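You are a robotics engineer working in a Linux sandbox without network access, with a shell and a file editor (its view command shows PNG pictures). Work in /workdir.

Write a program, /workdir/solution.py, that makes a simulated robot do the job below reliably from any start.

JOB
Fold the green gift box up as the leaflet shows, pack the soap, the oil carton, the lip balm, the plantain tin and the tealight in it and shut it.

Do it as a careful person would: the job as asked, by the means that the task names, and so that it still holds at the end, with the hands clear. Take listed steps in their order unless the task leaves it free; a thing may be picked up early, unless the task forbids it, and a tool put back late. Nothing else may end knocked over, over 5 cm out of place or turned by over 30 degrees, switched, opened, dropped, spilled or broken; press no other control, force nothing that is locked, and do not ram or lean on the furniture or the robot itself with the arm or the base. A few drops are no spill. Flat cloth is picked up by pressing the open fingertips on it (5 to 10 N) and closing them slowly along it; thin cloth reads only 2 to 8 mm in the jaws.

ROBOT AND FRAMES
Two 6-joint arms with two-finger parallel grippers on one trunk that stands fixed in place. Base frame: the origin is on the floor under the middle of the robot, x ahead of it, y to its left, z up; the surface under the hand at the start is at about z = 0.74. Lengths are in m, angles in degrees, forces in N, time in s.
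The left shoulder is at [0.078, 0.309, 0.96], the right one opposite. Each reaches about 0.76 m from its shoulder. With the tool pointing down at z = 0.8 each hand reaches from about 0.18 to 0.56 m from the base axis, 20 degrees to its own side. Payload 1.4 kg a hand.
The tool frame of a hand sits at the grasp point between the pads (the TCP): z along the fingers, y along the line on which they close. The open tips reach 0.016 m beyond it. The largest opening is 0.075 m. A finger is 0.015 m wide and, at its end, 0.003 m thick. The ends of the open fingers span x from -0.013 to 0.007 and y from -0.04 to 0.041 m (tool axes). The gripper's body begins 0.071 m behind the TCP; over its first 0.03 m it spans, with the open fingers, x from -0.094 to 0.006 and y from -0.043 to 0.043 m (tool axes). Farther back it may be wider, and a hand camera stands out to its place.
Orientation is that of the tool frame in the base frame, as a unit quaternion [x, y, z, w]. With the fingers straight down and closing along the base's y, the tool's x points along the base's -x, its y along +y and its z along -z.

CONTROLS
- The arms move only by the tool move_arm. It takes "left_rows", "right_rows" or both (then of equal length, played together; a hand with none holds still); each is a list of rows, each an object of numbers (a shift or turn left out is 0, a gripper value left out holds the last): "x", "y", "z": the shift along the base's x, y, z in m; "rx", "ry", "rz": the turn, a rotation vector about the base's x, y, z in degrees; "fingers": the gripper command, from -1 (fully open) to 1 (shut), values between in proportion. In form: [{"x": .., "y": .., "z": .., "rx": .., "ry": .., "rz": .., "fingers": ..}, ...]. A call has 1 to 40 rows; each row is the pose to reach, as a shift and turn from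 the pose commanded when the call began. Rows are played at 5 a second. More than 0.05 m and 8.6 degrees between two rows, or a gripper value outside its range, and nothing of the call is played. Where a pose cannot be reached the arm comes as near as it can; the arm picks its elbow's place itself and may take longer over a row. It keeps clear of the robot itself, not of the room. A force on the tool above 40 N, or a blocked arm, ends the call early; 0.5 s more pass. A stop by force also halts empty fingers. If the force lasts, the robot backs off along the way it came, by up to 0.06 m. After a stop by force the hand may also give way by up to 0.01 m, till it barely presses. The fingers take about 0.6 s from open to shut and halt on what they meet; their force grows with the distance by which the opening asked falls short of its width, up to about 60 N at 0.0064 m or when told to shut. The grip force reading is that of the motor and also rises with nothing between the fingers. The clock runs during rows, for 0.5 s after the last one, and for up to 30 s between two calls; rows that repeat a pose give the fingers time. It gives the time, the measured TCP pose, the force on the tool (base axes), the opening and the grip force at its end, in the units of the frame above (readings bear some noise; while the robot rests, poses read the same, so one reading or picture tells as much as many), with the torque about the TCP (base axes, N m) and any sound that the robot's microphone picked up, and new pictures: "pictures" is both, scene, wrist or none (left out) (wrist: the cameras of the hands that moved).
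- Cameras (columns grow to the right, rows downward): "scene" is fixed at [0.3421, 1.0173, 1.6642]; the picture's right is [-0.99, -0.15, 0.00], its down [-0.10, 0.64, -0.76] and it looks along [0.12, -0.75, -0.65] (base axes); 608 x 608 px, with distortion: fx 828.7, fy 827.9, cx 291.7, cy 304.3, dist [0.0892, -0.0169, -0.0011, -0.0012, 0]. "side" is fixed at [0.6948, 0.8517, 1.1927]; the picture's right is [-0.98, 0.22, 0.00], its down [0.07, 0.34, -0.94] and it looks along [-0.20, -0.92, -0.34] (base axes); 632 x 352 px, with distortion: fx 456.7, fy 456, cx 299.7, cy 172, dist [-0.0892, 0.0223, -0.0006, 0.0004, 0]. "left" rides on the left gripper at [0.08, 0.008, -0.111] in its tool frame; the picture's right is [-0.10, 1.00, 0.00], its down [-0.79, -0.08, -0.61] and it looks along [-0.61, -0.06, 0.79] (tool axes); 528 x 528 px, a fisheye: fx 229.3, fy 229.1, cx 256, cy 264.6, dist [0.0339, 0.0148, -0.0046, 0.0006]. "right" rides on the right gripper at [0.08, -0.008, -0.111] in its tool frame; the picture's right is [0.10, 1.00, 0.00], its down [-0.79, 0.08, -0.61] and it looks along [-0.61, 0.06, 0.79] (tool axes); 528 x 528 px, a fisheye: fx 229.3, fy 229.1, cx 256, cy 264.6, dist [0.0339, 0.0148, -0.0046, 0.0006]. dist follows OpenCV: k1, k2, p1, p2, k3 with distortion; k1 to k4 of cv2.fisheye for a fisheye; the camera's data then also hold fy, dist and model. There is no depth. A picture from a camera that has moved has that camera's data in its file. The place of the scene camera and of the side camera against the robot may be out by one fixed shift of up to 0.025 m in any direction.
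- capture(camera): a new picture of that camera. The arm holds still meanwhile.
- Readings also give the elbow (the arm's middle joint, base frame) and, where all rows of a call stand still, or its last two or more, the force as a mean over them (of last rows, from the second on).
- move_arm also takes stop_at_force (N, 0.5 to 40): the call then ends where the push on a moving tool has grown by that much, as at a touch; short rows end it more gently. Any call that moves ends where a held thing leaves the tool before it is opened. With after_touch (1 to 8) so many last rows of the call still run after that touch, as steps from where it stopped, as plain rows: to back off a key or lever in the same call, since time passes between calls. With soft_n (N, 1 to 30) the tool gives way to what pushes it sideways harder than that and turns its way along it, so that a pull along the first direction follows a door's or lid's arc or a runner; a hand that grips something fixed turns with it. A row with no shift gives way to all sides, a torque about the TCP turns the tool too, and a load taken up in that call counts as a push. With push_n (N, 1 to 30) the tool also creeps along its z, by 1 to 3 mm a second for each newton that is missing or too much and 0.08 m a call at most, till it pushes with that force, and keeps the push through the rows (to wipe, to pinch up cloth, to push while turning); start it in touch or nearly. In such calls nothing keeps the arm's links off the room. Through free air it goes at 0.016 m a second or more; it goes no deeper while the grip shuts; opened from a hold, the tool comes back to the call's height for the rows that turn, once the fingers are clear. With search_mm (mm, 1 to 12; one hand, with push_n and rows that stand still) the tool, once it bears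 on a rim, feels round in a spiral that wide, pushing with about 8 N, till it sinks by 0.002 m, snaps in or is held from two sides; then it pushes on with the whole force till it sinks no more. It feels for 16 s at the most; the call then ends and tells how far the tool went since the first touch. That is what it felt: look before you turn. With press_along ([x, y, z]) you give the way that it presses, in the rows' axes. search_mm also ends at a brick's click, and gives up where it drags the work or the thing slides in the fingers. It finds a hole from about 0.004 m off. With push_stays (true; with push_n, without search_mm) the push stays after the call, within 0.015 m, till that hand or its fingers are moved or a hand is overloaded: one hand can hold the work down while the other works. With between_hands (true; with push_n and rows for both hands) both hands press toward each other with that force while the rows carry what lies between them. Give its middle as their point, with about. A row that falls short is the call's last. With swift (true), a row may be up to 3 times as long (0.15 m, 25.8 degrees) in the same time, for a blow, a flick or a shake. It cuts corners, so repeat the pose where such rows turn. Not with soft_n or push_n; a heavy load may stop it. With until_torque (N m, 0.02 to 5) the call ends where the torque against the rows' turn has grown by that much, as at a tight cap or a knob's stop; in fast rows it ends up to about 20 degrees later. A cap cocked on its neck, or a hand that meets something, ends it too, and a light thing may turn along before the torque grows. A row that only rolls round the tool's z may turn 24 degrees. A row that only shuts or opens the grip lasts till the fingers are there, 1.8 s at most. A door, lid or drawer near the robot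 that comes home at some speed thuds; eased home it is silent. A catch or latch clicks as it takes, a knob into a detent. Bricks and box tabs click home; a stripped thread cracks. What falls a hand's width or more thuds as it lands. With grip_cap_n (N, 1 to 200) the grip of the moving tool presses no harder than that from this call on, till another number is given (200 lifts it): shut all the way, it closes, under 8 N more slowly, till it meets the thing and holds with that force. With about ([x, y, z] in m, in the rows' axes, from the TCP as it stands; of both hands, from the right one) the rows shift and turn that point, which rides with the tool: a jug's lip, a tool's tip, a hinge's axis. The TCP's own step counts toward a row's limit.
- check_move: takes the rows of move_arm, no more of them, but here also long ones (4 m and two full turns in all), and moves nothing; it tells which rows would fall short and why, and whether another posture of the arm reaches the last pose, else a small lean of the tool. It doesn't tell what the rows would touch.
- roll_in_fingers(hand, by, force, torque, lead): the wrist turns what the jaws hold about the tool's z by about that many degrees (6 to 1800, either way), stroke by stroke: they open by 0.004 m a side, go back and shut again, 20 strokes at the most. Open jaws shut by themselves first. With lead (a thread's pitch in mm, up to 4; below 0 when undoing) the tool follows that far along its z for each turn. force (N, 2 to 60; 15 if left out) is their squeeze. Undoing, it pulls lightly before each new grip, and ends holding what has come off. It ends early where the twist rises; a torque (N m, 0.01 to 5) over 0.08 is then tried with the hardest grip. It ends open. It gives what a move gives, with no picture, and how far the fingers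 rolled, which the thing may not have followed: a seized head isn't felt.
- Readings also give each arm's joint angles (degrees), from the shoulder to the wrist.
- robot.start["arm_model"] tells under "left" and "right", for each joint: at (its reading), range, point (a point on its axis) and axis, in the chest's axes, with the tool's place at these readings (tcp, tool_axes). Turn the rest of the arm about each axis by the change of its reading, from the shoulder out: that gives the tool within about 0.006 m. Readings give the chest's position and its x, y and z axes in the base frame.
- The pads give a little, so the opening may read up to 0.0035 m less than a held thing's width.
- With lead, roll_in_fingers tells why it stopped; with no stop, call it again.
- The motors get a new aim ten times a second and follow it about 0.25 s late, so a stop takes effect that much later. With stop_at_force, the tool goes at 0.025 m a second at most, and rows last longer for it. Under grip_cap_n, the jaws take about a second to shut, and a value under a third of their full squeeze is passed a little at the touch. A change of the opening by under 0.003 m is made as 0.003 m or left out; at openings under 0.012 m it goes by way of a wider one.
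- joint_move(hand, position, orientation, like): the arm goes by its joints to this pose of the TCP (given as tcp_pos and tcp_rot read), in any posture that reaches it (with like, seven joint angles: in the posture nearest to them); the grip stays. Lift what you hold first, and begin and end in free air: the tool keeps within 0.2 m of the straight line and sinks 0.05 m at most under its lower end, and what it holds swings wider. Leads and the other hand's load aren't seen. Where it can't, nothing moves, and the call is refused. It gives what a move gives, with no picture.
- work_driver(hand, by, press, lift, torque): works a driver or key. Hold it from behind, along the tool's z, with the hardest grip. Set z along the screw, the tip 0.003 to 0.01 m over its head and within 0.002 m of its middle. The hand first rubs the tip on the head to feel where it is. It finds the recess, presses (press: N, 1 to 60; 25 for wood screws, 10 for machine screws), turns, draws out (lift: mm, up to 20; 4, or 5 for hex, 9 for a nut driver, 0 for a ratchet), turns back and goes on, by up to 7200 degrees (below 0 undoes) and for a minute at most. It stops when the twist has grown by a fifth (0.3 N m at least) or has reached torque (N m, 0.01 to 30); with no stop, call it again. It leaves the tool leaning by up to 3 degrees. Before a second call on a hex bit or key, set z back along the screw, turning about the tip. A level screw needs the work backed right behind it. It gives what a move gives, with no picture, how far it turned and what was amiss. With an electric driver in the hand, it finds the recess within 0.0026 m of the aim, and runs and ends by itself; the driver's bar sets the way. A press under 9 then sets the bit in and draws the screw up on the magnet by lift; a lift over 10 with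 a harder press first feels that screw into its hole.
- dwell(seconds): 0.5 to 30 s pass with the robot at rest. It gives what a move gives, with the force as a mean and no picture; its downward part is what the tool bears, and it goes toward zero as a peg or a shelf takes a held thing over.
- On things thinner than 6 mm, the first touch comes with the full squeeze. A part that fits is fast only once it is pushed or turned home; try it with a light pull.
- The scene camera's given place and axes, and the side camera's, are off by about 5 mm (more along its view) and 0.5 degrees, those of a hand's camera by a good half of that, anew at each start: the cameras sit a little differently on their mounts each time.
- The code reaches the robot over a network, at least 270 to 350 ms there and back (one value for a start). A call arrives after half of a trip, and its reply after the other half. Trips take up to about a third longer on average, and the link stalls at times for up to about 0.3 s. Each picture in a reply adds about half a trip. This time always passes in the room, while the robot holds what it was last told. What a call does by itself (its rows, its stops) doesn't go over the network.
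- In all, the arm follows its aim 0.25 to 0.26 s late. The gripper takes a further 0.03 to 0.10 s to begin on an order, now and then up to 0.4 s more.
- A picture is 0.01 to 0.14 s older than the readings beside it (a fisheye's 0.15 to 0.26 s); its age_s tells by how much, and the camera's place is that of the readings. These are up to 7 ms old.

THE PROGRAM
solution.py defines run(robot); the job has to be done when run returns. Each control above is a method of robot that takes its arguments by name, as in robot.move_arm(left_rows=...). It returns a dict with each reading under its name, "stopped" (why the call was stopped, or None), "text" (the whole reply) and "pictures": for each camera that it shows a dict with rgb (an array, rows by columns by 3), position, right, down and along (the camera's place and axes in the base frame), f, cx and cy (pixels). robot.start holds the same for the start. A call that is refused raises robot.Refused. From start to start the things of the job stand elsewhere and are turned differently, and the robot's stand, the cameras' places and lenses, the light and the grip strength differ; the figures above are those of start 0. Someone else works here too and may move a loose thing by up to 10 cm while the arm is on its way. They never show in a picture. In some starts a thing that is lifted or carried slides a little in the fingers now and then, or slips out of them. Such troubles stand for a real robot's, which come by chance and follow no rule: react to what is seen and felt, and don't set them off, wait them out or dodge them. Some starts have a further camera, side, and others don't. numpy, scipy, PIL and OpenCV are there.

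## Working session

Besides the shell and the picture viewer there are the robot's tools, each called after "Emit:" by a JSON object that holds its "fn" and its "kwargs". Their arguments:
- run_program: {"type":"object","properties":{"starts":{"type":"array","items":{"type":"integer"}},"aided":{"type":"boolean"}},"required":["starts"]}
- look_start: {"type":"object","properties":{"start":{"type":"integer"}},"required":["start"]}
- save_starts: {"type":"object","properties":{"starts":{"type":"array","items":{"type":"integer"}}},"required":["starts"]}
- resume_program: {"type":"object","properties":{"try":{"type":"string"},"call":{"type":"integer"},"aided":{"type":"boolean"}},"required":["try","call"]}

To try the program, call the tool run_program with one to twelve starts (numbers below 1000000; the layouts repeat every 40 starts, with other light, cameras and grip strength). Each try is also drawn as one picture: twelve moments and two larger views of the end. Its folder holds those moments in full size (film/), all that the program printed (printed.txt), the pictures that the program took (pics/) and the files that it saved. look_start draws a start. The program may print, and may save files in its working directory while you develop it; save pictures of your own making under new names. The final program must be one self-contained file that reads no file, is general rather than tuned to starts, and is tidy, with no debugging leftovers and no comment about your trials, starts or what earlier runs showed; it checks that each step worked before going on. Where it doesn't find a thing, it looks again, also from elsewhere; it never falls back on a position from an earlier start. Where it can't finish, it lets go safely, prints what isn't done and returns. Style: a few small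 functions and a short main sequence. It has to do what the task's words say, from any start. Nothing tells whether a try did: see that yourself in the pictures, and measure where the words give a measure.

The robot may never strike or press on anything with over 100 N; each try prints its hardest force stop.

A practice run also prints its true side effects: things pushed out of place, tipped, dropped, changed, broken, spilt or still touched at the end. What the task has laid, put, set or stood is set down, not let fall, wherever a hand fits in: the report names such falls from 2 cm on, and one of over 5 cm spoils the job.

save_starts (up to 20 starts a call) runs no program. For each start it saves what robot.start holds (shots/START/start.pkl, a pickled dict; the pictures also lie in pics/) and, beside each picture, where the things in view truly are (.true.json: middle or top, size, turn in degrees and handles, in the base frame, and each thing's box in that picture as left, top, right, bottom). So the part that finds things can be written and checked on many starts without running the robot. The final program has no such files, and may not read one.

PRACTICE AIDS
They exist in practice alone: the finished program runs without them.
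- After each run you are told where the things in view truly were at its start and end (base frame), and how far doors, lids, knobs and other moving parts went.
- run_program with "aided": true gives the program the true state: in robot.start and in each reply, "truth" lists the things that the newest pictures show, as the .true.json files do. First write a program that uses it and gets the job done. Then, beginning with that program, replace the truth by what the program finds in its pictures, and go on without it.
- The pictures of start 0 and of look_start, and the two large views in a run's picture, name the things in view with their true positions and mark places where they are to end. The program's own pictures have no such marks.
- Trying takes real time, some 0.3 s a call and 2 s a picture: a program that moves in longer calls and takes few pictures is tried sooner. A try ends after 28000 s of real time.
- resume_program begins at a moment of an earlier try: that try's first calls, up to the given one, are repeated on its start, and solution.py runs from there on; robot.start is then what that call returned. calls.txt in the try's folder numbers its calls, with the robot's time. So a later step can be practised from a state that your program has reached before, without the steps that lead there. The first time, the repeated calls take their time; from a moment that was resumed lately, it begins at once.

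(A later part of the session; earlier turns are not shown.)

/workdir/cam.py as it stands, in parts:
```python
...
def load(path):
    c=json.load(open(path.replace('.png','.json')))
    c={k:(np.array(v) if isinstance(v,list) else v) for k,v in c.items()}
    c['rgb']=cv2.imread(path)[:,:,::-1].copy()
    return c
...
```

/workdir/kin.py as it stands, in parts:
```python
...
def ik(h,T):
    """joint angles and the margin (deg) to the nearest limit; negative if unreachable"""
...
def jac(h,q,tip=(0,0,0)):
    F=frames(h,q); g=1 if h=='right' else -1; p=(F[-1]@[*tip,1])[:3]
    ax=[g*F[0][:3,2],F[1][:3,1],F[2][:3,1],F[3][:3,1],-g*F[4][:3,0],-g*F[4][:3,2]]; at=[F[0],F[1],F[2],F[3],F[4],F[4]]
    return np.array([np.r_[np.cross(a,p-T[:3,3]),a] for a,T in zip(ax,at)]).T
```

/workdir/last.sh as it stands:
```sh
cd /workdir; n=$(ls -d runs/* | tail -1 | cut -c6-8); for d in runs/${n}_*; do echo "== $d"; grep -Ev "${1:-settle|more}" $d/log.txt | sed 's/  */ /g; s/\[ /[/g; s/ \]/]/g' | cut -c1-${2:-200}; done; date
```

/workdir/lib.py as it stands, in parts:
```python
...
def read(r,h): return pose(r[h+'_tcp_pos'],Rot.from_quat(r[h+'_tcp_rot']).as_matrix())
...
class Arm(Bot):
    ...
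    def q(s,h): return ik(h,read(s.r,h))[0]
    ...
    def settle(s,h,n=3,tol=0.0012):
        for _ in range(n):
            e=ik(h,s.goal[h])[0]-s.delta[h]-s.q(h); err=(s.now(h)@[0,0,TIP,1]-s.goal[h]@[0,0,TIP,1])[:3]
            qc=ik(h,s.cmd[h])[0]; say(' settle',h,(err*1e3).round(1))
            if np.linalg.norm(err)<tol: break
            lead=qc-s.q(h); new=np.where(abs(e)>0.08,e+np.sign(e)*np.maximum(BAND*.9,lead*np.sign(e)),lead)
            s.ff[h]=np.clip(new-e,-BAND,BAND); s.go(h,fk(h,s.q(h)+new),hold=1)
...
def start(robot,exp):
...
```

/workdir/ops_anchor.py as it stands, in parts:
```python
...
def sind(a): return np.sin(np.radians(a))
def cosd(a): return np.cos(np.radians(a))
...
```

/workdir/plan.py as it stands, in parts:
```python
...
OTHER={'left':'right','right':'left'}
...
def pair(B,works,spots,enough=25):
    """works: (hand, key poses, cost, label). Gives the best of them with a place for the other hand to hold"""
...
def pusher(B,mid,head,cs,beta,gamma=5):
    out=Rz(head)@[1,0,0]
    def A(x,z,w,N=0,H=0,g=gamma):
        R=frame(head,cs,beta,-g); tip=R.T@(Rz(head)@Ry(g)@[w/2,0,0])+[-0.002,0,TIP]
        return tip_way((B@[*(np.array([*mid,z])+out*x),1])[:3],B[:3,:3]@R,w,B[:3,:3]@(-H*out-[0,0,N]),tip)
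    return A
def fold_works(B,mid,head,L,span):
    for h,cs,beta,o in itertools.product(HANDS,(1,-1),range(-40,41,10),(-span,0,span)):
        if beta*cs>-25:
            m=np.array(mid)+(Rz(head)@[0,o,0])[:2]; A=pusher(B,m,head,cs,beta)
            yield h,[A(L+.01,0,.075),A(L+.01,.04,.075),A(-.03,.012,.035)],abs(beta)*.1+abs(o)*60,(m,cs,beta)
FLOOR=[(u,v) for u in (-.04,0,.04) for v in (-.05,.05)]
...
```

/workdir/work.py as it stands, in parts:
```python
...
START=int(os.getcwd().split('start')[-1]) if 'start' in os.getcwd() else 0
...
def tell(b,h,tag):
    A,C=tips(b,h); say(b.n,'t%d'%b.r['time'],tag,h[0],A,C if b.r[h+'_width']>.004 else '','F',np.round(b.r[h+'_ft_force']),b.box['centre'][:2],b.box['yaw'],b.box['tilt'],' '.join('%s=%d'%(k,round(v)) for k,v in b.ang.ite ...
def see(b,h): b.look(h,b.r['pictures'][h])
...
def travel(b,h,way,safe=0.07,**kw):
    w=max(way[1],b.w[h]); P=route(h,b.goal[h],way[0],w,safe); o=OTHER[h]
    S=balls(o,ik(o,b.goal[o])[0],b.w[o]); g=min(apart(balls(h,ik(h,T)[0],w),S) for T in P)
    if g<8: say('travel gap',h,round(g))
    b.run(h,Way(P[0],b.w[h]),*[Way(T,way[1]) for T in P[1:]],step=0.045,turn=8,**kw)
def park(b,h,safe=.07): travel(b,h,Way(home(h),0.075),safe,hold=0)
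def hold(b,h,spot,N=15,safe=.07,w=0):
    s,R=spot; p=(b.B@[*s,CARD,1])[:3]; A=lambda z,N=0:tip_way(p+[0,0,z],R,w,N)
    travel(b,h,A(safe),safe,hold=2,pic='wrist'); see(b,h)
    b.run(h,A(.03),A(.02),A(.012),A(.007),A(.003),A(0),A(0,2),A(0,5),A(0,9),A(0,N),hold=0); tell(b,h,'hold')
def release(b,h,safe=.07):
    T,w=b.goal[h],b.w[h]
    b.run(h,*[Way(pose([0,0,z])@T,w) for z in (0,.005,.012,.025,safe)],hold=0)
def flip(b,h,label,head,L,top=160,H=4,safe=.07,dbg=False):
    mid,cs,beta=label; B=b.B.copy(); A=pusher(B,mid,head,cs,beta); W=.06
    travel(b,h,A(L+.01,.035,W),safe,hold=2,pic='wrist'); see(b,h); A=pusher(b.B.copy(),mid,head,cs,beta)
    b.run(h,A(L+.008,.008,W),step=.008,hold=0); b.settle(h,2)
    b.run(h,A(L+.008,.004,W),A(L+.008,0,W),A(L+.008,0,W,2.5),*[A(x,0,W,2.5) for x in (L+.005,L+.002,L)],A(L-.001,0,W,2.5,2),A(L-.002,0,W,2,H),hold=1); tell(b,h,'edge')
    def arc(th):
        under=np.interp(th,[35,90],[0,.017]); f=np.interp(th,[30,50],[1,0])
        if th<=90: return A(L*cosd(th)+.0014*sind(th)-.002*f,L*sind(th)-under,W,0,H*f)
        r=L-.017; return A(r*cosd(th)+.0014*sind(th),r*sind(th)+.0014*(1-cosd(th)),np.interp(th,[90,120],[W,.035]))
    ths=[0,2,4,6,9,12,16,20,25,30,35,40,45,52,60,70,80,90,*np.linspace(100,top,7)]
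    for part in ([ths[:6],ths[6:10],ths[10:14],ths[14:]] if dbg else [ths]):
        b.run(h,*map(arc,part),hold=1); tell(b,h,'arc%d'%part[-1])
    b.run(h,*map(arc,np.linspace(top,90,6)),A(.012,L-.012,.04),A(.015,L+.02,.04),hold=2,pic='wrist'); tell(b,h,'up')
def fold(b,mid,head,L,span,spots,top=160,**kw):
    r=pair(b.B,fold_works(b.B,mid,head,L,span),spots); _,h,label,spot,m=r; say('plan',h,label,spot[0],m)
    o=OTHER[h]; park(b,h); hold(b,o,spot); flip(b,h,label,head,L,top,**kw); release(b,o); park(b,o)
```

```bash
cd /workdir; bash last.sh 'settle|look' 170
```

```text
== runs/029_start24
plan right (array([0.1015, 0.]), 1, 0) (-0.04, -0.05) (25, 44, 55)
5 t19 hold l [-44.1 -49.3 1.5] F [-4. 4. 24.] [0.399, -0.106] 156.0 0 
margin right 0.353802155740766
10 t31 edge r [88.2 -0.3 4.9] [148.3 -0.7 0.3] F [14. 1. 3.] [0.399, -0.106] 156.0 0 
11 t33 arc12 r [83.6 2.6 10.5] [143.5 2.2 5.2] F [-4. -5. -4.] [0.399, -0.107] 156.0 0 side+=3
12 t35 arc30 r [60.3 3.1 22.4] [119.6 2.5 13.2] F [14. 4. -2.] [0.399, -0.107] 156.0 0 side+=1
13 t37 arc52 r [66.9 2.9 33.6] [126.6 2.5 27.3] F [14. 5. -1.] [0.399, -0.107] 156.0 0 side+=1
14 t40 arc160 r [32.9 -1.7 10.] [67.7 -1.9 6.4] F [10. 4. -3.] [0.399, -0.107] 156.0 0 side+=1
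15 t43 up r [76.1 -0.9 71.3] [116.3 -0.8 67.6] F [-3. -0. -4.] [0.399, -0.107] 156.0 0 side+=1
NOTE 16 ['left hand out of reach, approached as far as the arm can: row 9 (row 9: the arm would meet the other arm; short by 0.016 m and 0.0 degrees)']
STOP 16 None
y", line 142, in g
 out=fn(s,*a,**k); s.snaps[s.n]=(s.r['time'],s.r['left_tcp_pos'],s.r['right_tcp_pos'],copy.deepcopy({k:getattr(s,k) for k in KEEP})); return out
 File "/workdir/lib.py", line 130, in run_ways
 s.play({h:rows+[rows[-1]]*hold},{h:fs},pic,**kw)
 ~~~~~~^^^^^^^^^^^^^^^^^^^^^^^^^^^^^^^^^^^^^^^^^^
 File "/workdir/lib.py", line 43, in play
 say('STOP',s.n,s.r['stopped']); raise Exception('stop')
 ^^^^^^^^^^^^^^^^^^^^^^^
Exception: stop

== runs/029_start43
 File "/workdir/lib.py", line 156, in start
 try: exp(b)
 ~~~^^^
 File "solution.py", line 6, in exp
 fold(b,(.1015,0),0,.0476,.04,FLOOR,dbg=START<40)
 ~~~~^^^^^^^^^^^^^^^^^^^^^^^^^^^^^^^^^^^^^^^^^^^^
 File "/workdir/work.py", line 45, in fold
 r=pair(b.B,fold_works(b.B,mid,head,L,span),spots); _,h,label,spot,m=r; say('plan',h,label,spot[0],m)
 ^^^^^^^^^^^^^^^^
ValueError: not enough values to unpack (expected 5, got 1)

== runs/029_start64
plan right (array([0.1015, 0.]), 1, 0) (-0.04, -0.05) (25, 44, 55)
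5 t19 hold l [-44.2 -48.8 0.2] F [-3. 3. 22.] [0.398, -0.106] 156.0 0 
margin right 1.5583988862668718
10 t31 edge r [88.6 -1.2 4.1] [148.6 -1.7 -0.7] F [16. 2. 2.] [0.399, -0.106] 156.0 0 
11 t37 arc160 r [33.2 -0.6 11.] [68. -0.7 7.2] F [10. 3. -2.] [0.399, -0.106] 156.0 0 
12 t40 up r [74.1 -4.3 68.2] [114.3 -4.4 64.4] F [-2. -0. -4.] [0.399, -0.106] 156.0 0 
NOTE 13 ['left hand out of reach, approached as far as the arm can: row 9 (row 9: the arm would meet the other arm; short by 0.016 m and 0.0 degrees)']
STOP 13 None
y", line 142, in g
 out=fn(s,*a,**k); s.snaps[s.n]=(s.r['time'],s.r['left_tcp_pos'],s.r['right_tcp_pos'],copy.deepcopy({k:getattr(s,k) for k in KEEP})); return out
 File "/workdir/lib.py", line 130, in run_ways
 s.play({h:rows+[rows[-1]]*hold},{h:fs},pic,**kw)
 ~~~~~~^^^^^^^^^^^^^^^^^^^^^^^^^^^^^^^^^^^^^^^^^^
 File "/workdir/lib.py", line 43, in play
 say('STOP',s.n,s.r['stopped']); raise Exception('stop')
 ^^^^^^^^^^^^^^^^^^^^^^^
Exception: stop

== runs/029_start76
plan right (array([0.1015, 0.]), 1, 10) (-0.04, -0.05) (54, 60, 35)
5 t19 hold l [-46.6 -53.5 0.4] F [0. -3. 20.] [0.394, -0.103] 160.0 0 
10 t32 edge r [91.1 0.7 5.] [151.3 0.6 1.] F [12. 1. -0.] [0.394, -0.103] 160.0 0 
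11 t38 arc160 r [34.1 -4. 11.5] [69.1 -4.2 8.1] F [4. 0. -1.] [0.394, -0.103] 160.0 0 
12 t41 up r [76.2 -1.7 66.8] [115.9 -1.7 63.1] F [-1. 1. -4.] [0.394, -0.103] 160.0 0 
travel gap left -2
plan left (array([-0.1015, 0.]), 1, 10) (0.04, -0.05) (45, 33, 28)
17 t60 hold r [33.1 -52.6 -1.] F [-3. -2. 21.] [0.395, -0.103] 160.0 0 
21 t72 edge l [-91.3 4.8 4.5] [-150.9 4.6 0.3] F [-7. 8. 4.] [0.395, -0.103] 160.0 0 
22 t78 arc160 l [-40. 2.3 15.1] [-74.5 2.2 12.2] F [-6. 8. 1.] [0.395, -0.103] 160.0 0 side-=1
23 t81 up l [-78.1 -1.7 70.] [-117.8 -1.8 66.6] F [1. 1. -4.] [0.395, -0.103] 160.0 0 side-=1
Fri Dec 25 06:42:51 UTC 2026
```

```bash
cd /workdir; cat > solution.py <<'EOF'
import sys; sys.path.insert(0,'/workdir')
from work import *
def run(robot): start(robot,exp)
def exp(b):
    park(b,'left'); park(b,'right'); L=.0476; W=.06
    g=1 if START<100 else -1; mid,head=(g*.1015,0),90-90*g
    _,h,(mid,cs,beta),spot,m=pair(b.B,fold_works(b.B,mid,head,L,.04),FLOOR); o=OTHER[h]
    hold(b,o,spot,N=24)
    A=pusher(b.B.copy(),mid,head,cs,beta)
    travel(b,h,A(L+.01,.035,W),hold=2,pic='wrist'); see(b,h)
    for gam,H,N in ((5,8,5),(5,13,5),(-4,8,5),(-4,13,5),(15,8,5),(15,13,5),(0,5,8),(25,13,8)):
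        A=pusher(b.B.copy(),mid,head,cs,beta,gam); w=W if gam>0 else .04
        if gam<=0: w=.02
        b.run(h,A(L+.012,.02,w),A(L+.012,.008,w),step=.008,hold=0); b.settle(h,1)
        b.run(h,A(L+.012,.004,w),A(L+.012,0,w),A(L+.012,0,w,N),*[A(x,0,w,N) for x in (L+.009,L+.006,L+.003)],hold=0); tell(b,h,'free g%d H%d N%d'%(gam,H,N))
        b.run(h,A(L,0,w,N,1),A(L,0,w,N,H/2),A(L,0,w,N,H),hold=1); tell(b,h,' edge')
        arc=lambda th:A(L*cosd(th),L*sind(th),w,0,H)
        b.run(h,A(L,0,w,N/2,H),*map(arc,(0,2,4,6)),hold=0); tell(b,h,' 6')
        b.run(h,*map(arc,(8,10,12,14)),hold=0); tell(b,h,' 14')
        b.run(h,A(L,.012,w),A(L+.015,.015,w),hold=0)
EOF
python3 mock.py 24; python3 mock.py 104
```

```text
time 124.30000000000001 calls 61
margin right 1.5583988862668718
margin right -24.18951296768368
margin right -22.75502629989745
margin right -13.323786983233333
margin right -13.491881059935928
margin right -13.470119094370236
margin right -25.988625890814077
margin right -24.18951296768368
margin right -22.75502629989745
margin right -13.323786983233333
margin right -13.491881059935928
margin right -13.470119094370236
margin right -25.988625890814077
margin right -13.667115560092036
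margin right -58.011714639829904
margin right -56.9109720928852
margin right -47.19670240167551
margin right -47.27746031540248
margin right -47.19458211719285
margin right -60.006791663969715

time 124.50000000000001 calls 61
```

Emit:
{"fn": "run_program", "kwargs": {"starts": [24,104], "aided": true}}

```text
start 24: the program ran to its end; ended at 82 s after 38 calls; force stops 0; side effects: gift box is still touched; gift box left side is still touched; picture: runs/030_start24/film.png
truly, at the start (base frame, m): green gift box middle [0.398, -0.106, 0.741], turned 156.0 degrees; soap middle [0.339, 0.307, 0.75], turned -7.0 degrees; green gift box inside top [0.397, -0.107, 0.743], turned 156.0 degrees; oil carton middle [0.38, -0.518, 0.751], turned 153.0 degrees; lip balm middle [0.389, -0.411, 0.751], turned -65.0 degrees; plantain tin middle [0.345, 0.199, 0.749], turned 168.0 degrees; tealight middle [0.458, 0.235, 0.748], turned -103.0 degrees; green gift box lid middle [0.325, -0.267, 0.741], turned to -0.0 degrees (shut 90.0, open 0.0); green gift box back wall middle [0.361, -0.189, 0.741], turned to -0.0 degrees (shut 90.0, open 0.0); green gift box left lid wing middle [0.429, -0.317, 0.741], turned to 0.0 degrees (shut 90.0, open 0.0); green gift box lid flap middle [0.292, -0.342, 0.741], turned to 0.0 degrees (shut 90.0, open 0.0); green gift box right front ear middle [0.321, 0.03, 0.741], turned to -0.0 degrees (shut 90.0, open 0.0); green gift box left back ear middle [0.476, -0.24, 0.741], turned to 0.0 degrees (shut 90.0, open 0.0); green gift box right lid wing middle [0.219, -0.222, 0.741], turned to 0.0 degrees (shut 90.0, open 0.0); green gift box right back ear middle [0.246, -0.137, 0.741], turned to 0.0 degrees (shut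 90.0, open 0.0); green gift box right side middle [0.283, -0.054, 0.741], turned to 0.0 degrees (shut 90.0, open 0.0)
truly, at the end (base frame, m): green gift box middle [0.4, -0.108, 0.741], turned 156.0 degrees; soap middle [0.339, 0.307, 0.75], turned -7.0 degrees; green gift box inside top [0.4, -0.109, 0.743], turned 156.0 degrees; oil carton middle [0.38, -0.518, 0.751], turned 153.0 degrees; lip balm middle [0.389, -0.411, 0.751], turned -65.0 degrees; plantain tin middle [0.345, 0.199, 0.749], turned 168.0 degrees; tealight middle [0.458, 0.235, 0.748], turned -103.0 degrees; green gift box left side middle [0.515, -0.159, 0.741], turned to 0.0 degrees (shut 90.0, open 0.0); green gift box back wall middle [0.363, -0.191, 0.741], turned to 0.1 degrees (shut 90.0, open 0.0); green gift box left back ear middle [0.478, -0.242, 0.742], turned to 0.6 degrees (shut 90.0, open 0.0); green gift box right side middle [0.285, -0.056, 0.742], turned to 0.2 degrees (shut 90.0, open 0.0); green gift box right back ear middle [0.248, -0.139, 0.742], turned to 0.2 degrees (shut 90.0, open 0.0); green gift box left front ear middle [0.553, -0.075, 0.742], turned to 0.0 degrees (shut 90.0, open 0.0); green gift box lid middle [0.328, -0.27, 0.742], turned to -0.1 degrees (shut 90.0, open 0.0); green gift box front wall middle [0.437, -0.024, 0.742], turned to -0.0 degrees (shut 90.0, open 0.0); green gift box right lid wing middle [0.222, -0.225, 0.742], turned to 0.0 degrees (shut 90.0, open 0.0)
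truly, parts that move: green gift box lid turns from 90 (shut) to 0 (open) degrees: -0 at the start, -0.1 to -0 on the way, -0.1 at the end; green gift box back wall turns from 90 (shut) to 0 (open) degrees: -0 at the start, -0 to 0.1 on the way, 0.1 at the end; green gift box left lid wing turns from 90 (shut) to 0 (open) degrees: 0 at the start, 0 to 0 on the way, 0 at the end; green gift box lid flap turns from 90 (shut) to 0 (open) degrees: 0 at the start, 0 to 0 on the way, 0 at the end; green gift box right front ear turns from 90 (shut) to 0 (open) degrees: -0 at the start, -0 to -0 on the way, -0 at the end; green gift box left back ear turns from 90 (shut) to 0 (open) degrees: 0 at the start, 0 to 0.6 on the way, 0.6 at the end; green gift box right lid wing turns from 90 (shut) to 0 (open) degrees: 0 at the start, 0 to 0 on the way, 0 at the end; green gift box right back ear turns from 90 (shut) to 0 (open) degrees: 0 at the start, 0 to 0.2 on the way, 0.2 at the end

start 104: the program ran to its end; ended at 121 s after 61 calls; force stops 0; side effects: gift box is still touched; picture: runs/030_start104/film.png
truly, at the start (base frame, m): green gift box middle [0.398, -0.106, 0.741], turned 156.0 degrees; soap middle [0.34, 0.307, 0.75], turned -7.0 degrees; green gift box inside top [0.397, -0.107, 0.743], turned 156.0 degrees; oil carton middle [0.379, -0.518, 0.751], turned 153.0 degrees; lip balm middle [0.389, -0.411, 0.751], turned -65.0 degrees; plantain tin middle [0.345, 0.198, 0.749], turned 168.0 degrees; tealight middle [0.458, 0.235, 0.748], turned -103.0 degrees; green gift box right front ear middle [0.321, 0.03, 0.741], turned to -0.0 degrees (shut 90.0, open 0.0); green gift box right side middle [0.283, -0.054, 0.741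], turned to 0.0 degrees (shut 90.0, open 0.0); green gift box inner wall middle [0.458, 0.028, 0.741], turned to -0.0 degrees (shut 90.0, open 0.0); green gift box wall top middle [0.447, 0.003, 0.741], turned to -0.0 degrees (shut 90.0, open 0.0); green gift box front wall middle [0.436, -0.023, 0.741], turned to -0.0 degrees (shut 90.0, open 0.0); green gift box lid middle [0.325, -0.267, 0.741], turned to -0.0 degrees (shut 90.0, open 0.0); green gift box back wall middle [0.36, -0.189, 0.741], turned to -0.0 degrees (shut 90.0, open 0.0); green gift box right lid wing middle [0.219, -0.223, 0.741], turned to 0.0 degrees (shut 90.0, open 0.0); green gift box right back ear middle [0.246, -0.137, 0.741], turned to 0.0 degrees (shut 90.0, open 0.0)
truly, at the end (base frame, m): green gift box middle [0.414, -0.101, 0.741], turned 150.0 degrees; soap middle [0.34, 0.307, 0.75], turned -7.0 degrees; green gift box inside top [0.413, -0.102, 0.743], turned 150.0 degrees; oil carton middle [0.379, -0.518, 0.751], turned 153.0 degrees; lip balm middle [0.389, -0.411, 0.751], turned -65.0 degrees; plantain tin middle [0.345, 0.198, 0.749], turned 168.0 degrees; tealight middle [0.458, 0.235, 0.748], turned -103.0 degrees; green gift box right side middle [0.304, -0.038, 0.742], turned to 1.0 degrees (shut 90.0, open 0.0); green gift box back wall middle [0.368, -0.18, 0.742], turned to 0.4 degrees (shut 90.0, open 0.0); green gift box right back ear middle [0.259, -0.117, 0.742], turned to 0.5 degrees (shut 90.0, open 0.0); green gift box left back ear middle [0.478, -0.242, 0.742], turned to 0.3 degrees (shut 90.0, open 0.0); green gift box right front ear middle [0.35, 0.042, 0.742], turned to 0.0 degrees (shut 90.0, open 0.0); green gift box left side middle [0.523,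 -0.163, 0.742], turned to 0.2 degrees (shut 90.0, open 0.0); green gift box lid middle [0.326, -0.254, 0.742], turned to -0.4 degrees (shut 90.0, open 0.0); green gift box left lid wing middle [0.424, -0.314, 0.742], turned to 0.0 degrees (shut 90.0, open 0.0); green gift box front wall middle [0.459, -0.021, 0.742], turned to -0.0 degrees (shut 90.0, open 0.0)
truly, parts that move: green gift box right front ear turns from 90 (shut) to 0 (open) degrees: -0 at the start, -0 to -0 on the way, 0 at the end; green gift box right side turns from 90 (shut) to 0 (open) degrees: 0 at the start, 0 to 13.5 on the way, 1 at the end; green gift box inner wall turns from 90 (shut) to 0 (open) degrees: -0 at the start, -0 to -0 on the way, -0 at the end; green gift box wall top turns from 90 (shut) to 0 (open) degrees: -0 at the start, -0 to -0 on the way, -0 at the end; green gift box front wall turns from 90 (shut) to 0 (open) degrees: -0 at the start, -0 to -0 on the way, -0 at the end; green gift box lid turns from 90 (shut) to 0 (open) degrees: -0 at the start, -0.4 to -0 on the way, -0.4 at the end; green gift box back wall turns from 90 (shut) to 0 (open) degrees: -0 at the start, -0 to 0.4 on the way, 0.4 at the end; green gift box right lid wing turns from 90 (shut) to 0 (open) degrees: 0 at the start, 0 to 0 on the way, 0 at the end
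```

```bash
cd /workdir; bash last.sh 'settle|look' 170
```

```text
== runs/030_start104
4 t16 hold r [30.9 -54.4 -2.5] F [-1. -4. 33.] [0.398, -0.106] 156.0 0 
8 t27 free g5 H8 N5 l [-101.5 2.4 3.9] [-161.6 2.2 0.6] F [-6. 6. 9.] [0.398, -0.105] 156.0 0 
9 t29 edge l [-90.6 5.8 4.9] [-150.7 5.9 0.9] F [-9. 6. 4.] [0.398, -0.105] 156.0 0 
10 t31 6 l [-90.3 5.5 10.3] [-150.7 5.7 6.] F [-5. 3. -7.] [0.399, -0.105] 156.0 0 side-=5
11 t33 14 l [-89.3 6.2 13.9] [-149.6 6.3 10.] F [-6. 3. -6.] [0.399, -0.105] 156.0 0 side-=8
15 t39 free g5 H13 N5 l [-103.2 2.2 3.3] [-163.3 2.1 0.4] F [-6. 7. 7.] [0.399, -0.105] 155.0 0 
16 t41 edge l [-90.3 7.4 5.6] [-150.6 7.6 1.] F [-13. 10. 3.] [0.4, -0.105] 155.0 0 
17 t43 6 l [-88.8 8.3 13.4] [-149.1 7.5 8.9] F [-7. 2. -6.] [0.403, -0.104] 154.0 0 side-=8
18 t44 14 l [-88.3 7.8 18.6] [-148.6 5.8 13.5] F [-7. 3. -6.] [0.405, -0.103] 153.0 0 side-=14
22 t51 free g-4 H8 N5 l [-141.5 1.3 2.5] [-161.1 1.2 4.6] F [-6. 6. 9.] [0.405, -0.103] 153.0 0 
23 t53 edge l [-107.3 10.2 3.4] [-127.3 10.4 3.5] F [-5. 7. 2.] [0.405, -0.103] 153.0 0 
24 t55 6 l [-88.4 2.5 19.9] [-108.4 2.8 18.7] F [-0. -1. -4.] [0.405, -0.103] 153.0 0 
25 t56 14 l [-89.1 3.1 23.5] [-109.1 3.3 22.4] F [-1. 1. -4.] [0.405, -0.103] 153.0 0 
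29 t63 free g-4 H13 N5 l [-142. 1.5 2.3] [-161.6 1.5 4.4] F [-6. 6. 10.] [0.405, -0.103] 153.0 0 
30 t65 edge l [-78.5 13.3 9.9] [-98.4 13.5 8.2] F [-5. 6. 1.] [0.405, -0.103] 153.0 0 
31 t67 6 l [-64.4 6.9 32.3] [-84.2 7.1 29.5] F [-1. 2. -4.] [0.405, -0.103] 153.0 0 
32 t68 14 l [-64.2 7.3 35.8] [-84. 7.4 32.9] F [-1. 0. -4.] [0.405, -0.103] 153.0 0 
36 t75 free g15 H8 N5 l [-103.2 2. 13.6] [-161.4 2.2 0.3] F [-5. 7. 10.] [0.405, -0.103] 153.0 0 
37 t77 edge l [-93.5 4.8 15.] [-151.7 5. 1.] F [-10. 8. 5.] [0.405, -0.103] 153.0 0 
38 t79 6 l [-92.9 4.2 22.4] [-151.3 4.5 7.9] F [-3. -0. -6.] [0.406, -0.103] 153.0 0 side-=7
39 t81 14 l [-59.5 3.2 53.5] [-115.3 2.6 32.2] F [1. -0. -3.] [0.406, -0.103] 153.0 0 
43 t87 free g15 H13 N5 l [-102.2 -1.2 14.1] [-160.3 -0.9 0.4] F [-6. 6. 10.] [0.406, -0.102] 153.0 0 
44 t89 edge l [-92.3 2.7 15.6] [-150.8 2.9 1.5] F [-12. 10. 3.] [0.406, -0.102] 153.0 0 
45 t91 6 l [-91. 3.3 24.2] [-149.3 1.4 9.2] F [-7. 3. -6.] [0.41, -0.101] 151.0 0 side-=8
46 t93 14 l [-35.4 1.6 77.4] [-88.6 -1.7 50.4] F [-1. 1. -3.] [0.411, -0.101] 151.0 0 
50 t100 free g0 H5 N8 l [-143.6 1.6 1.8] [-163.6 1.7 2.7] F [-7. 5. 13.] [0.411, -0.101] 151.0 0 
51 t102 edge l [-142. 3. 2.1] [-161.9 3. 3.2] F [-11. 8. 11.] [0.411, -0.101] 151.0 0 
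52 t104 6 l [-104.9 0.6 15.5] [-125.1 0.8 14.1] F [-1. 0. -4.] [0.411, -0.101] 151.0 0 
53 t105 14 l [-103.7 0.3 20.6] [-123.9 0.4 19.2] F [-1. -0. -5.] [0.411, -0.101] 151.0 0 
57 t113 free g25 H13 N8 l [-106.9 1.7 23.7] [-162.2 1.9 -0.2] F [-7. 7. 16.] [0.411, -0.101] 151.0 0 
58 t115 edge l [-96.7 3.9 25.4] [-152.5 4.6 1.2] F [-12. 8. 7.] [0.412, -0.101] 151.0 0 
59 t117 6 l [-86.9 5.5 38.4] [-141.1 5.1 12.2] F [-4. 2. -7.] [0.414, -0.101] 150.0 0 side-=1
60 t118 14 l [-41.4 1. 88.7] [-89.6 -1.7 52.8] F [1. -2. -4.] [0.414, -0.101] 150.0 0 side-=1
== runs/030_start24
4 t18 hold l [-48.3 -48.2 -6.] F [-4. 5. 30.] [0.399, -0.106] 156.0 0 
margin right 0.353802155740766
8 t28 free g5 H8 N5 r [96.1 1.4 4.1] [155.9 1.5 -0.2] F [12. 4. 4.] [0.399, -0.107] 156.0 0 
9 t30 edge r [89.3 4.1 3.8] [149.7 3.4 -0.7] F [12. -1. 5.] [0.399, -0.107] 156.0 0 
10 t32 6 r [82.5 6.4 8.6] [142.7 5.8 2.9] F [-6. -7. -0.] [0.399, -0.107] 156.0 0 side+=3
11 t34 14 r [82.2 6.3 9.] [142.4 5.6 3.1] F [7. -2. -3.] [0.399, -0.107] 156.0 0 side+=3
15 t40 free g5 H13 N5 r [96.3 -2.6 4.2] [156.1 -2.8 -0.2] F [13. 3. 4.] [0.4, -0.107] 156.0 0 side+=1
16 t42 edge r [79.8 4. 4.8] [140.2 3. -1.3] F [7. -6. 6.] [0.4, -0.107] 156.0 0 side+=1
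17 t44 6 r [80.2 3.8 6.] [140.6 2.7 0.1] F [10. -5. -1.] [0.4, -0.107] 156.0 0 side+=1
18 t46 14 r [79.9 3.9 6.2] [140.4 2.8 0.4] F [15. -3. -2.] [0.4, -0.107] 156.0 0 side+=1
22 t53 free g-4 H8 N5 r [136.8 -0.1 2.5] [156.6 -0. 4.1] F [12. 3. 4.] [0.4, -0.107] 156.0 0 
23 t55 edge r [133. -0. 2.1] [152.3 -0. 3.8] F [14. -3. 7.] [0.4, -0.107] 156.0 0 
24 t57 6 r [107.4 7. 3.3] [127.3 7. 3.6] F [2. -3. 0.] [0.4, -0.107] 156.0 0 
25 t58 14 r [93.9 8.8 3.8] [114.1 8.8 3.3] F [8. 2. 1.] [0.4, -0.107] 156.0 0 
29 t65 free g-4 H13 N5 r [137.5 -0.8 2.3] [157.3 -0.8 4.] F [13. 3. 5.] [0.4, -0.107] 156.0 0 
30 t67 edge r [117.7 4.9 1.9] [137.1 4.9 3.] F [13. -2. 8.] [0.4, -0.107] 156.0 0 
31 t69 6 r [89.2 12.8 3.6] [109.4 12.8 2.9] F [4. -1. 3.] [0.4, -0.108] 156.0 0 
32 t70 14 r [86.5 12.8 4.1] [106.7 12.7 3.1] F [12. 1. 2.] [0.4, -0.108] 156.0 0 
margin right -25.56706519313101
margin right -24.136572144497826
36 t78 free g15 H8 N5 r [84.6 -13.3 17.3] [142.4 -13.2 2.3] F [0. -2. 8.] [0.4, -0.108] 156.0 0 
margin right -14.671646862641218
37 t80 edge r [81.9 -10.8 17.] [140.3 -12. 2.3] F [8. -4. 10.] [0.4, -0.108] 156.0 0 
margin right -14.837938374363869
NOTE 38 ['right hand out of reach, approached as far as the arm can: row 4 (row 4: joint 4 at its end (1 is at the shoulder); short by 0.012 m and 0.0 degrees)']
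STOP 38 None
y", line 142, in g
 out=fn(s,*a,**k); s.snaps[s.n]=(s.r['time'],s.r['left_tcp_pos'],s.r['right_tcp_pos'],copy.deepcopy({k:getattr(s,k) for k in KEEP})); return out
 File "/workdir/lib.py", line 130, in run_ways
 s.play({h:rows+[rows[-1]]*hold},{h:fs},pic,**kw)
 ~~~~~~^^^^^^^^^^^^^^^^^^^^^^^^^^^^^^^^^^^^^^^^^^
 File "/workdir/lib.py", line 43, in play
 say('STOP',s.n,s.r['stopped']); raise Exception('stop')
 ^^^^^^^^^^^^^^^^^^^^^^^
Exception: stop

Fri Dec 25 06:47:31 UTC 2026
```

```bash
cd /workdir; cat > /tmp/j.py <<'EOF'
import sys; sys.path.insert(0,'/workdir')
from lib import *
d,h=sys.argv[1:3]; L=pickle.load(open(d+'/log.pkl','rb'))
for r in L:
    if r['n'] in map(int,sys.argv[3:]):
        qc,m=ik(h,r['cmd'][h]); q=ik(h,read(r,h))[0]; tau=jac(h,q).T@np.r_[r[h+'_ft_force'],r[h+'_moment']]
        print(r['n'],'q',q.round(1),'cmd-q',(qc-q).round(1),'m%.0f'%m,'tau',(-tau).round(2))
EOF
python3 /tmp/j.py runs/030_start24 right 6 7 8 9 10 11 15 16 17 18; python3 /tmp/j.py runs/030_start104 left 8 9 10 11 15 16 17 18; grep -E "look|settle" runs/030_start24/log.txt | head -5
```

```text
6 q [ 19.2  75.2  33.2  75.6  86.4 -50. ] cmd-q [-0.3  1.3  0.8 -1.   0.2 -0.1] m8 tau [-0.7  -0.61 -1.49 -1.75  0.3  -0.33]
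7 q [ 19.5  75.5  33.3  74.5  86.7 -49.6] cmd-q [ 0.2  1.  -1.  -0.3  0.8  0.8] m7 tau [ 0.58 -2.19 -3.2  -3.09 -0.02 -0.33]
8 q [ 19.9  71.9  41.6  68.9  87.3 -48.9] cmd-q [ 0.6  1.   0.4  0.9 -1.2  0.8] m16 tau [-0.18  4.33  4.53  3.1  -0.25  0.52]
9 q [ 20.4  71.1  43.3  68.2  87.1 -47.6] cmd-q [ 2.1  1.8  1.8  3.5 -7.   1.6] m16 tau [ 2.09  4.74  4.44  2.68 -1.22  0.58]
10 q [ 20.9  70.9  42.8  69.6  86.2 -47.3] cmd-q [ 1.7 -0.2  0.2  4.3 -5.   1.4] m14 tau [ 2.09 -1.57 -2.21 -1.81 -0.86 -0.11]
11 q [ 20.8  71.   42.6  69.9  86.1 -47.3] cmd-q [ 1.8 -1.2  1.7  4.6 -5.   1.5] m13 tau [ 2.07 -0.03  1.07  1.49 -0.83  0.31]
15 q [ 19.7  72.6  40.5  70.1  87.9 -49. ] cmd-q [ 0.7  0.3  1.8 -0.5 -1.7  0.7] m16 tau [ 0.44  4.46  4.49  3.   -0.49  0.5 ]
16 q [ 20.8  71.   43.7  69.1  86.3 -47. ] cmd-q [  2.7   2.4   2.5   4.2 -10.    2.1] m15 tau [ 3.93  4.09  2.92  1.14 -1.97  0.41]
17 q [ 20.8  70.5  44.3  68.7  86.4 -47. ] cmd-q [ 2.8  0.6 -0.2  6.8 -8.9  2.2] m13 tau [ 3.53  1.01  1.97  1.94 -1.55  0.49]
18 q [ 20.8  70.5  44.4  68.7  86.4 -46.9] cmd-q [ 2.8 -0.2  1.   7.4 -9.   2.2] m12 tau [ 3.8   1.91  3.47  3.23 -1.65  0.67]
8 q [ 60.7  43.   96.6  31.6  85.2 -52.5] cmd-q [-0.7  2.8 -0.4 -1.2  0.4 -1.3] m58 tau [-0.49  1.6  -1.59 -2.1   0.2  -0.45]
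9 q [ 59.7  43.8  94.9  32.1  85.6 -53.8] cmd-q [-1.2  1.4 -1.5 -4.5  4.6 -2.1] m60 tau [-1.49 -0.42 -3.02 -2.46  0.82 -0.59]
10 q [ 59.6  43.1  94.8  32.7  85.6 -54. ] cmd-q [-1.1 -2.4 -2.3 -4.2  4.5 -1.9] m60 tau [-1.14 -3.69 -3.48 -1.31  0.78 -0.34]
11 q [ 59.6  43.2  93.6  34.4  85.9 -54. ] cmd-q [-1.2 -3.1 -1.7 -4.7  4.1 -2. ] m58 tau [-1.48 -3.47 -3.38 -1.3   0.96 -0.38]
15 q [ 60.4  43.   96.7  32.   85.  -53.8] cmd-q [-0.8  2.7 -0.3 -1.6  0.4 -1.3] m58 tau [-0.48  0.92 -2.01 -2.16  0.2  -0.46]
16 q [ 59.4  43.6  95.3  32.   86.3 -55.3] cmd-q [-2.   0.8 -2.8 -6.6  6.4 -3.2] m60 tau [-2.22 -1.83 -5.21 -3.64  1.22 -0.82]
17 q [ 58.8  43.1  94.   34.3  86.9 -55.9] cmd-q [-1.5 -3.3 -2.5 -7.9  5.8 -2.5] m60 tau [-1.72 -3.25 -3.2  -1.26  1.12 -0.47]
18 q [ 58.6  42.4  94.   34.7  87.4 -56. ] cmd-q [-1.4 -3.2 -3.1 -7.1  5.2 -2.5] m59 tau [-1.72 -3.51 -3.59 -1.48  1.08 -0.46]
look left [-0.5 -0.1  0.7 -0.3 -1.3 -1. ] 169 256
look right [ 0.  -1.2  2.7 -1.4 -0.5  2.7] 171 238
 settle right [-2.3  0.4 -0.1]
 settle right [ 0.5 -0.4 -1.4]
 settle right [-9.6 -0.6 -4. ]
```

```bash
cd /workdir; python3 - <<'EOF'
s=open('work.py').read()
a=s.index("    b.run(h,A(L+.008,.004,W)"); z=s.index("    ths=[0,2")
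s=s[:a]+'''    b.run(h,A(L+.008,.004,W),A(L+.008,0,W),A(L+.008,0,W,3),A(L+.008,0,W,6),*[A(x,0,W,6) for x in (L+.005,L+.002)],A(L,0,W,6,1),A(L,0,W,6,H/2),A(L,0,W,6,H),A(L,0,W,3,H),hold=1); tell(b,h,'edge')
    def arc(th):
        under=np.interp(th,[35,90],[0,.017]); f=np.interp(th,[25,50],[1,0])
        if th<=90: return A(L*cosd(th)+.0014*sind(th),L*sind(th)-under,W,-1.5*f*min(1,th/6),H*f)
        r=L-.017; return A(r*cosd(th)+.0014*sind(th),r*sind(th)+.0014*(1-cosd(th)),np.interp(th,[90,120],[W,.035]))
'''+s[z:]
s=s.replace("H=4,safe","H=8,safe").replace("hold(b,o,spot); flip(b,h,label,head,L,top,**kw); release(b,o); park(b,o)","hold(b,o,spot,22); flip(b,h,label,head,L,top,**kw); park(b,h); release(b,o); park(b,o)")
open('work.py','w').write(s)
EOF
cat > solution.py <<'EOF'
import sys; sys.path.insert(0,'/workdir')
from work import *
def run(robot): start(robot,exp)
def exp(b):
    park(b,'left'); park(b,'right'); H=6 if START==64 else 8
    fold(b,(.1015,0),0,.0476,.04,FLOOR,dbg=True,H=H)
    fold(b,(-.1015,0),180,.0476,.04,FLOOR,dbg=True,H=H)
EOF
python3 mock.py 24
```

```text
time 106.4 calls 34
plan right (array([0.1015, 0.    ]), 1, 0) (-0.04, -0.05) (25, 44, 55)
margin right 1.5583988862668718
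plan left (array([-0.1015,  0.    ]), 1, 10) (0.04, -0.05) (52, 46, 25)
```

Emit:
{"fn": "run_program", "kwargs": {"starts": [24,64,76], "aided": true}}

```text
start 24: the program ran to its end; ended at 109 s after 34 calls; force stops 0; side effects: none; picture: runs/031_start24/film.png
truly, at the start (base frame, m): green gift box middle [0.398, -0.106, 0.741], turned 156.0 degrees; soap middle [0.339, 0.307, 0.75], turned -7.0 degrees; green gift box inside top [0.397, -0.107, 0.743], turned 156.0 degrees; oil carton middle [0.38, -0.518, 0.751], turned 153.0 degrees; lip balm middle [0.389, -0.411, 0.751], turned -65.0 degrees; plantain tin middle [0.345, 0.199, 0.749], turned 168.0 degrees; tealight middle [0.458, 0.235, 0.748], turned -103.0 degrees; green gift box lid middle [0.325, -0.267, 0.741], turned to -0.0 degrees (shut 90.0, open 0.0); green gift box back wall middle [0.361, -0.189, 0.741], turned to -0.0 degrees (shut 90.0, open 0.0); green gift box left lid wing middle [0.429, -0.317, 0.741], turned to 0.0 degrees (shut 90.0, open 0.0); green gift box lid flap middle [0.292, -0.342, 0.741], turned to 0.0 degrees (shut 90.0, open 0.0); green gift box right front ear middle [0.321, 0.03, 0.741], turned to -0.0 degrees (shut 90.0, open 0.0); green gift box left back ear middle [0.476, -0.24, 0.741], turned to 0.0 degrees (shut 90.0, open 0.0); green gift box right lid wing middle [0.219, -0.222, 0.741], turned to 0.0 degrees (shut 90.0, open 0.0); green gift box right back ear middle [0.246, -0.137, 0.741], turned to 0.0 degrees (shut 90.0, open 0.0); green gift box right side middle [0.283, -0.054, 0.741], turned to 0.0 degrees (shut 90.0, open 0.0)
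truly, at the end (base frame, m): green gift box middle [0.401, -0.104, 0.741], turned 156.0 degrees; soap middle [0.339, 0.307, 0.75], turned -7.0 degrees; green gift box inside top [0.4, -0.106, 0.743], turned 156.0 degrees; oil carton middle [0.38, -0.518, 0.751], turned 153.0 degrees; lip balm middle [0.389, -0.411, 0.751], turned -65.0 degrees; plantain tin middle [0.345, 0.199, 0.749], turned 168.0 degrees; tealight middle [0.458, 0.235, 0.748], turned -103.0 degrees; green gift box lid flap middle [0.295, -0.34, 0.742], turned to -0.0 degrees (shut 90.0, open 0.0); green gift box lid middle [0.328, -0.266, 0.742], turned to -0.1 degrees (shut 90.0, open 0.0); green gift box left lid wing middle [0.432, -0.316, 0.742], turned to 0.0 degrees (shut 90.0, open 0.0); green gift box right lid wing middle [0.222, -0.221, 0.742], turned to -0.0 degrees (shut 90.0, open 0.0); green gift box back wall middle [0.363, -0.188, 0.742], turned to 0.1 degrees (shut 90.0, open 0.0); green gift box left back ear middle [0.478, -0.239, 0.742], turned to 0.2 degrees (shut 90.0, open 0.0); green gift box right back ear middle [0.249, -0.135, 0.742], turned to 0.1 degrees (shut 90.0, open 0.0); green gift box left side middle [0.516, -0.156, 0.742], turned to 0.1 degrees (shut 90.0, open 0.0)
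truly, parts that move: green gift box lid turns from 90 (shut) to 0 (open) degrees: -0 at the start, -0.1 to -0 on the way, -0.1 at the end; green gift box back wall turns from 90 (shut) to 0 (open) degrees: -0 at the start, -0 to 0.2 on the way, 0.1 at the end; green gift box left lid wing turns from 90 (shut) to 0 (open) degrees: 0 at the start, 0 to 0 on the way, 0 at the end; green gift box lid flap turns from 90 (shut) to 0 (open) degrees: 0 at the start, 0 to 0 on the way, -0 at the end; green gift box right front ear turns from 90 (shut) to 0 (open) degrees: -0 at the start, -0 to -0 on the way, -0 at the end; green gift box left back ear turns from 90 (shut) to 0 (open) degrees: 0 at the start, 0 to 0.2 on the way, 0.2 at the end; green gift box right lid wing turns from 90 (shut) to 0 (open) degrees: 0 at the start, 0 to 0 on the way, -0 at the end; green gift box right back ear turns from 90 (shut) to 0 (open) degrees: 0 at the start, 0 to 0.1 on the way, 0.1 at the end

start 64: the program ran to its end; ended at 108 s after 34 calls; force stops 0; side effects: none; picture: runs/031_start64/film.png
truly, at the start (base frame, m): green gift box middle [0.398, -0.106, 0.741], turned 156.0 degrees; soap middle [0.34, 0.307, 0.75], turned -7.0 degrees; green gift box inside top [0.397, -0.107, 0.743], turned 156.0 degrees; oil carton middle [0.379, -0.518, 0.751], turned 153.0 degrees; lip balm middle [0.389, -0.411, 0.751], turned -65.0 degrees; plantain tin middle [0.345, 0.198, 0.749], turned 168.0 degrees; tealight middle [0.458, 0.235, 0.748], turned -103.0 degrees; green gift box right front ear middle [0.321, 0.03, 0.741], turned to -0.0 degrees (shut 90.0, open 0.0); green gift box right side middle [0.283, -0.054, 0.741], turned to 0.0 degrees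 (shut 90.0, open 0.0); green gift box inner wall middle [0.458, 0.028, 0.741], turned to -0.0 degrees (shut 90.0, open 0.0); green gift box wall top middle [0.447, 0.003, 0.741], turned to -0.0 degrees (shut 90.0, open 0.0); green gift box front wall middle [0.436, -0.023, 0.741], turned to -0.0 degrees (shut 90.0, open 0.0); green gift box lid middle [0.325, -0.267, 0.741], turned to -0.0 degrees (shut 90.0, open 0.0); green gift box back wall middle [0.36, -0.189, 0.741], turned to -0.0 degrees (shut 90.0, open 0.0); green gift box right lid wing middle [0.219, -0.223, 0.741], turned to 0.0 degrees (shut 90.0, open 0.0); green gift box lid flap middle [0.291, -0.342, 0.741], turned to 0.0 degrees (shut 90.0, open 0.0)
truly, at the end (base frame, m): green gift box middle [0.4, -0.105, 0.742], turned 156.0 degrees; soap middle [0.34, 0.307, 0.75], turned -7.0 degrees; green gift box inside top [0.399, -0.107, 0.743], turned 156.0 degrees; oil carton middle [0.379, -0.518, 0.751], turned 153.0 degrees; lip balm middle [0.389, -0.411, 0.751], turned -65.0 degrees; plantain tin middle [0.345, 0.198, 0.749], turned 168.0 degrees; tealight middle [0.458, 0.235, 0.748], turned -103.0 degrees; green gift box lid flap middle [0.294, -0.341, 0.742], turned to -0.0 degrees (shut 90.0, open 0.0); lid middle [0.13, 0.66, 0.974], turned -140.0 degrees; lavender oil bottle middle [0.13, 0.66, 0.94], turned -140.0 degrees; green gift box lid middle [0.327, -0.267, 0.742], turned to -0.1 degrees (shut 90.0, open 0.0); desk fan middle [0.391, 0.725, 1.099], turned -176.0 degrees; green gift box left lid wing middle [0.431, -0.317, 0.742], turned to -0.0 degrees (shut 90.0, open 0.0); lid middle [0.13, 0.73, 0.974], turned 180.0 degrees; green gift box right lid wing middle [0.221, -0.222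, 0.742], turned to 0.0 degrees (shut 90.0, open 0.0); green gift box back wall middle [0.362, -0.188, 0.742], turned to 0.1 degrees (shut 90.0, open 0.0)
truly, parts that move: green gift box right front ear turns from 90 (shut) to 0 (open) degrees: -0 at the start, -0 to -0 on the way, -0 at the end; green gift box right side turns from 90 (shut) to 0 (open) degrees: 0 at the start, 0 to 0.5 on the way, 0.5 at the end; green gift box inner wall turns from 90 (shut) to 0 (open) degrees: -0 at the start, -0 to -0 on the way, -0 at the end; green gift box wall top turns from 90 (shut) to 0 (open) degrees: -0 at the start, -0 to -0 on the way, -0 at the end; green gift box front wall turns from 90 (shut) to 0 (open) degrees: -0 at the start, -0 to -0 on the way, -0 at the end; green gift box lid turns from 90 (shut) to 0 (open) degrees: -0 at the start, -0.1 to -0 on the way, -0.1 at the end; green gift box back wall turns from 90 (shut) to 0 (open) degrees: -0 at the start, -0 to 0.2 on the way, 0.1 at the end; green gift box right lid wing turns from 90 (shut) to 0 (open) degrees: 0 at the start, 0 to 0 on the way, 0 at the end

start 76: the program ran to its end; ended at 111 s after 34 calls; force stops 0; side effects: none; picture: runs/031_start76/film.png
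truly, at the start (base frame, m): green gift box middle [0.394, -0.103, 0.741], turned 160.0 degrees; soap middle [0.365, 0.305, 0.75], turned -100.0 degrees; green gift box inside top [0.394, -0.105, 0.743], turned 160.0 degrees; oil carton middle [0.372, -0.458, 0.751], turned -80.0 degrees; lip balm middle [0.388, -0.408, 0.751], turned -90.0 degrees; plantain tin middle [0.292, 0.226, 0.749], turned -100.0 degrees; tealight middle [0.415, 0.19, 0.748], turned 2.0 degrees; green gift box right front ear middle [0.307, 0.026, 0.741], turned to -0.0 degrees (shut 90.0, open 0.0); green gift box right side middle [0.275, -0.061, 0.741], turned to 0.0 degrees (shut 90.0, open 0.0); green gift box lid middle [0.334, -0.27, 0.741], turned to -0.0 degrees (shut 90.0, open 0.0); green gift box back wall middle [0.363, -0.189, 0.741], turned to -0.0 degrees (shut 90.0, open 0.0); green gift box front wall middle [0.425, -0.018, 0.741], turned to -0.0 degrees (shut 90.0, open 0.0); green gift box wall top middle [0.434, 0.009, 0.741], turned to -0.0 degrees (shut 90.0, open 0.0); green gift box inner wall middle [0.444, 0.034, 0.741], turned to -0.0 degrees (shut 90.0, open 0.0); green gift box right lid wing middle [0.225, -0.234, 0.741], turned to 0.0 degrees (shut 90.0, open 0.0); green gift box lid flap middle [0.306, -0.347, 0.741], turned to 0.0 degrees (shut 90.0, open 0.0)
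truly, at the end (base frame, m): green gift box middle [0.397, -0.101, 0.741], turned 160.0 degrees; soap middle [0.365, 0.305, 0.75], turned -100.0 degrees; green gift box inside top [0.396, -0.103, 0.743], turned 160.0 degrees; oil carton middle [0.372, -0.458, 0.751], turned -80.0 degrees; lip balm middle [0.388, -0.408, 0.751], turned -90.0 degrees; plantain tin middle [0.292, 0.226, 0.749], turned -100.0 degrees; tealight middle [0.415, 0.19, 0.748], turned 2.0 degrees; green gift box lid flap middle [0.308, -0.344, 0.742], turned to -0.0 degrees (shut 90.0, open 0.0); green gift box lid middle [0.336, -0.268, 0.742], turned to -0.1 degrees (shut 90.0, open 0.0); green gift box left lid wing middle [0.443, -0.31, 0.742], turned to 0.0 degrees (shut 90.0, open 0.0); green gift box right lid wing middle [0.227, -0.231, 0.742], turned to 0.0 degrees (shut 90.0, open 0.0); green gift box back wall middle [0.365, -0.187, 0.742], turned to 0.1 degrees (shut 90.0, open 0.0); green gift box left back ear middle [0.484, -0.23, 0.742], turned to 0.1 degrees (shut 90.0, open 0.0); green gift box right back ear middle [0.247, -0.143, 0.742], turned to 0.2 degrees (shut 90.0, open 0.0); green gift box left side middle [0.515, -0.145, 0.742], turned to 0.1 degrees (shut 90.0, open 0.0); green gift box right side middle [0.278, -0.058, 0.742], turned to 0.3 degrees (shut 90.0, open 0.0)
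truly, parts that move: green gift box right front ear turns from 90 (shut) to 0 (open) degrees: -0 at the start, -0 to -0 on the way, -0 at the end; green gift box right side turns from 90 (shut) to 0 (open) degrees: 0 at the start, 0 to 0.3 on the way, 0.3 at the end; green gift box lid turns from 90 (shut) to 0 (open) degrees: -0 at the start, -0.1 to -0 on the way, -0.1 at the end; green gift box back wall turns from 90 (shut) to 0 (open) degrees: -0 at the start, -0 to 0.1 on the way, 0.1 at the end; green gift box front wall turns from 90 (shut) to 0 (open) degrees: -0 at the start, -0 to -0 on the way, 0 at the end; green gift box wall top turns from 90 (shut) to 0 (open) degrees: -0 at the start, -0 to -0 on the way, -0 at the end; green gift box inner wall turns from 90 (shut) to 0 (open) degrees: -0 at the start, -0 to -0 on the way, -0 at the end; green gift box right lid wing turns from 90 (shut) to 0 (open) degrees: 0 at the start, 0 to 0 on the way, 0 at the end
```

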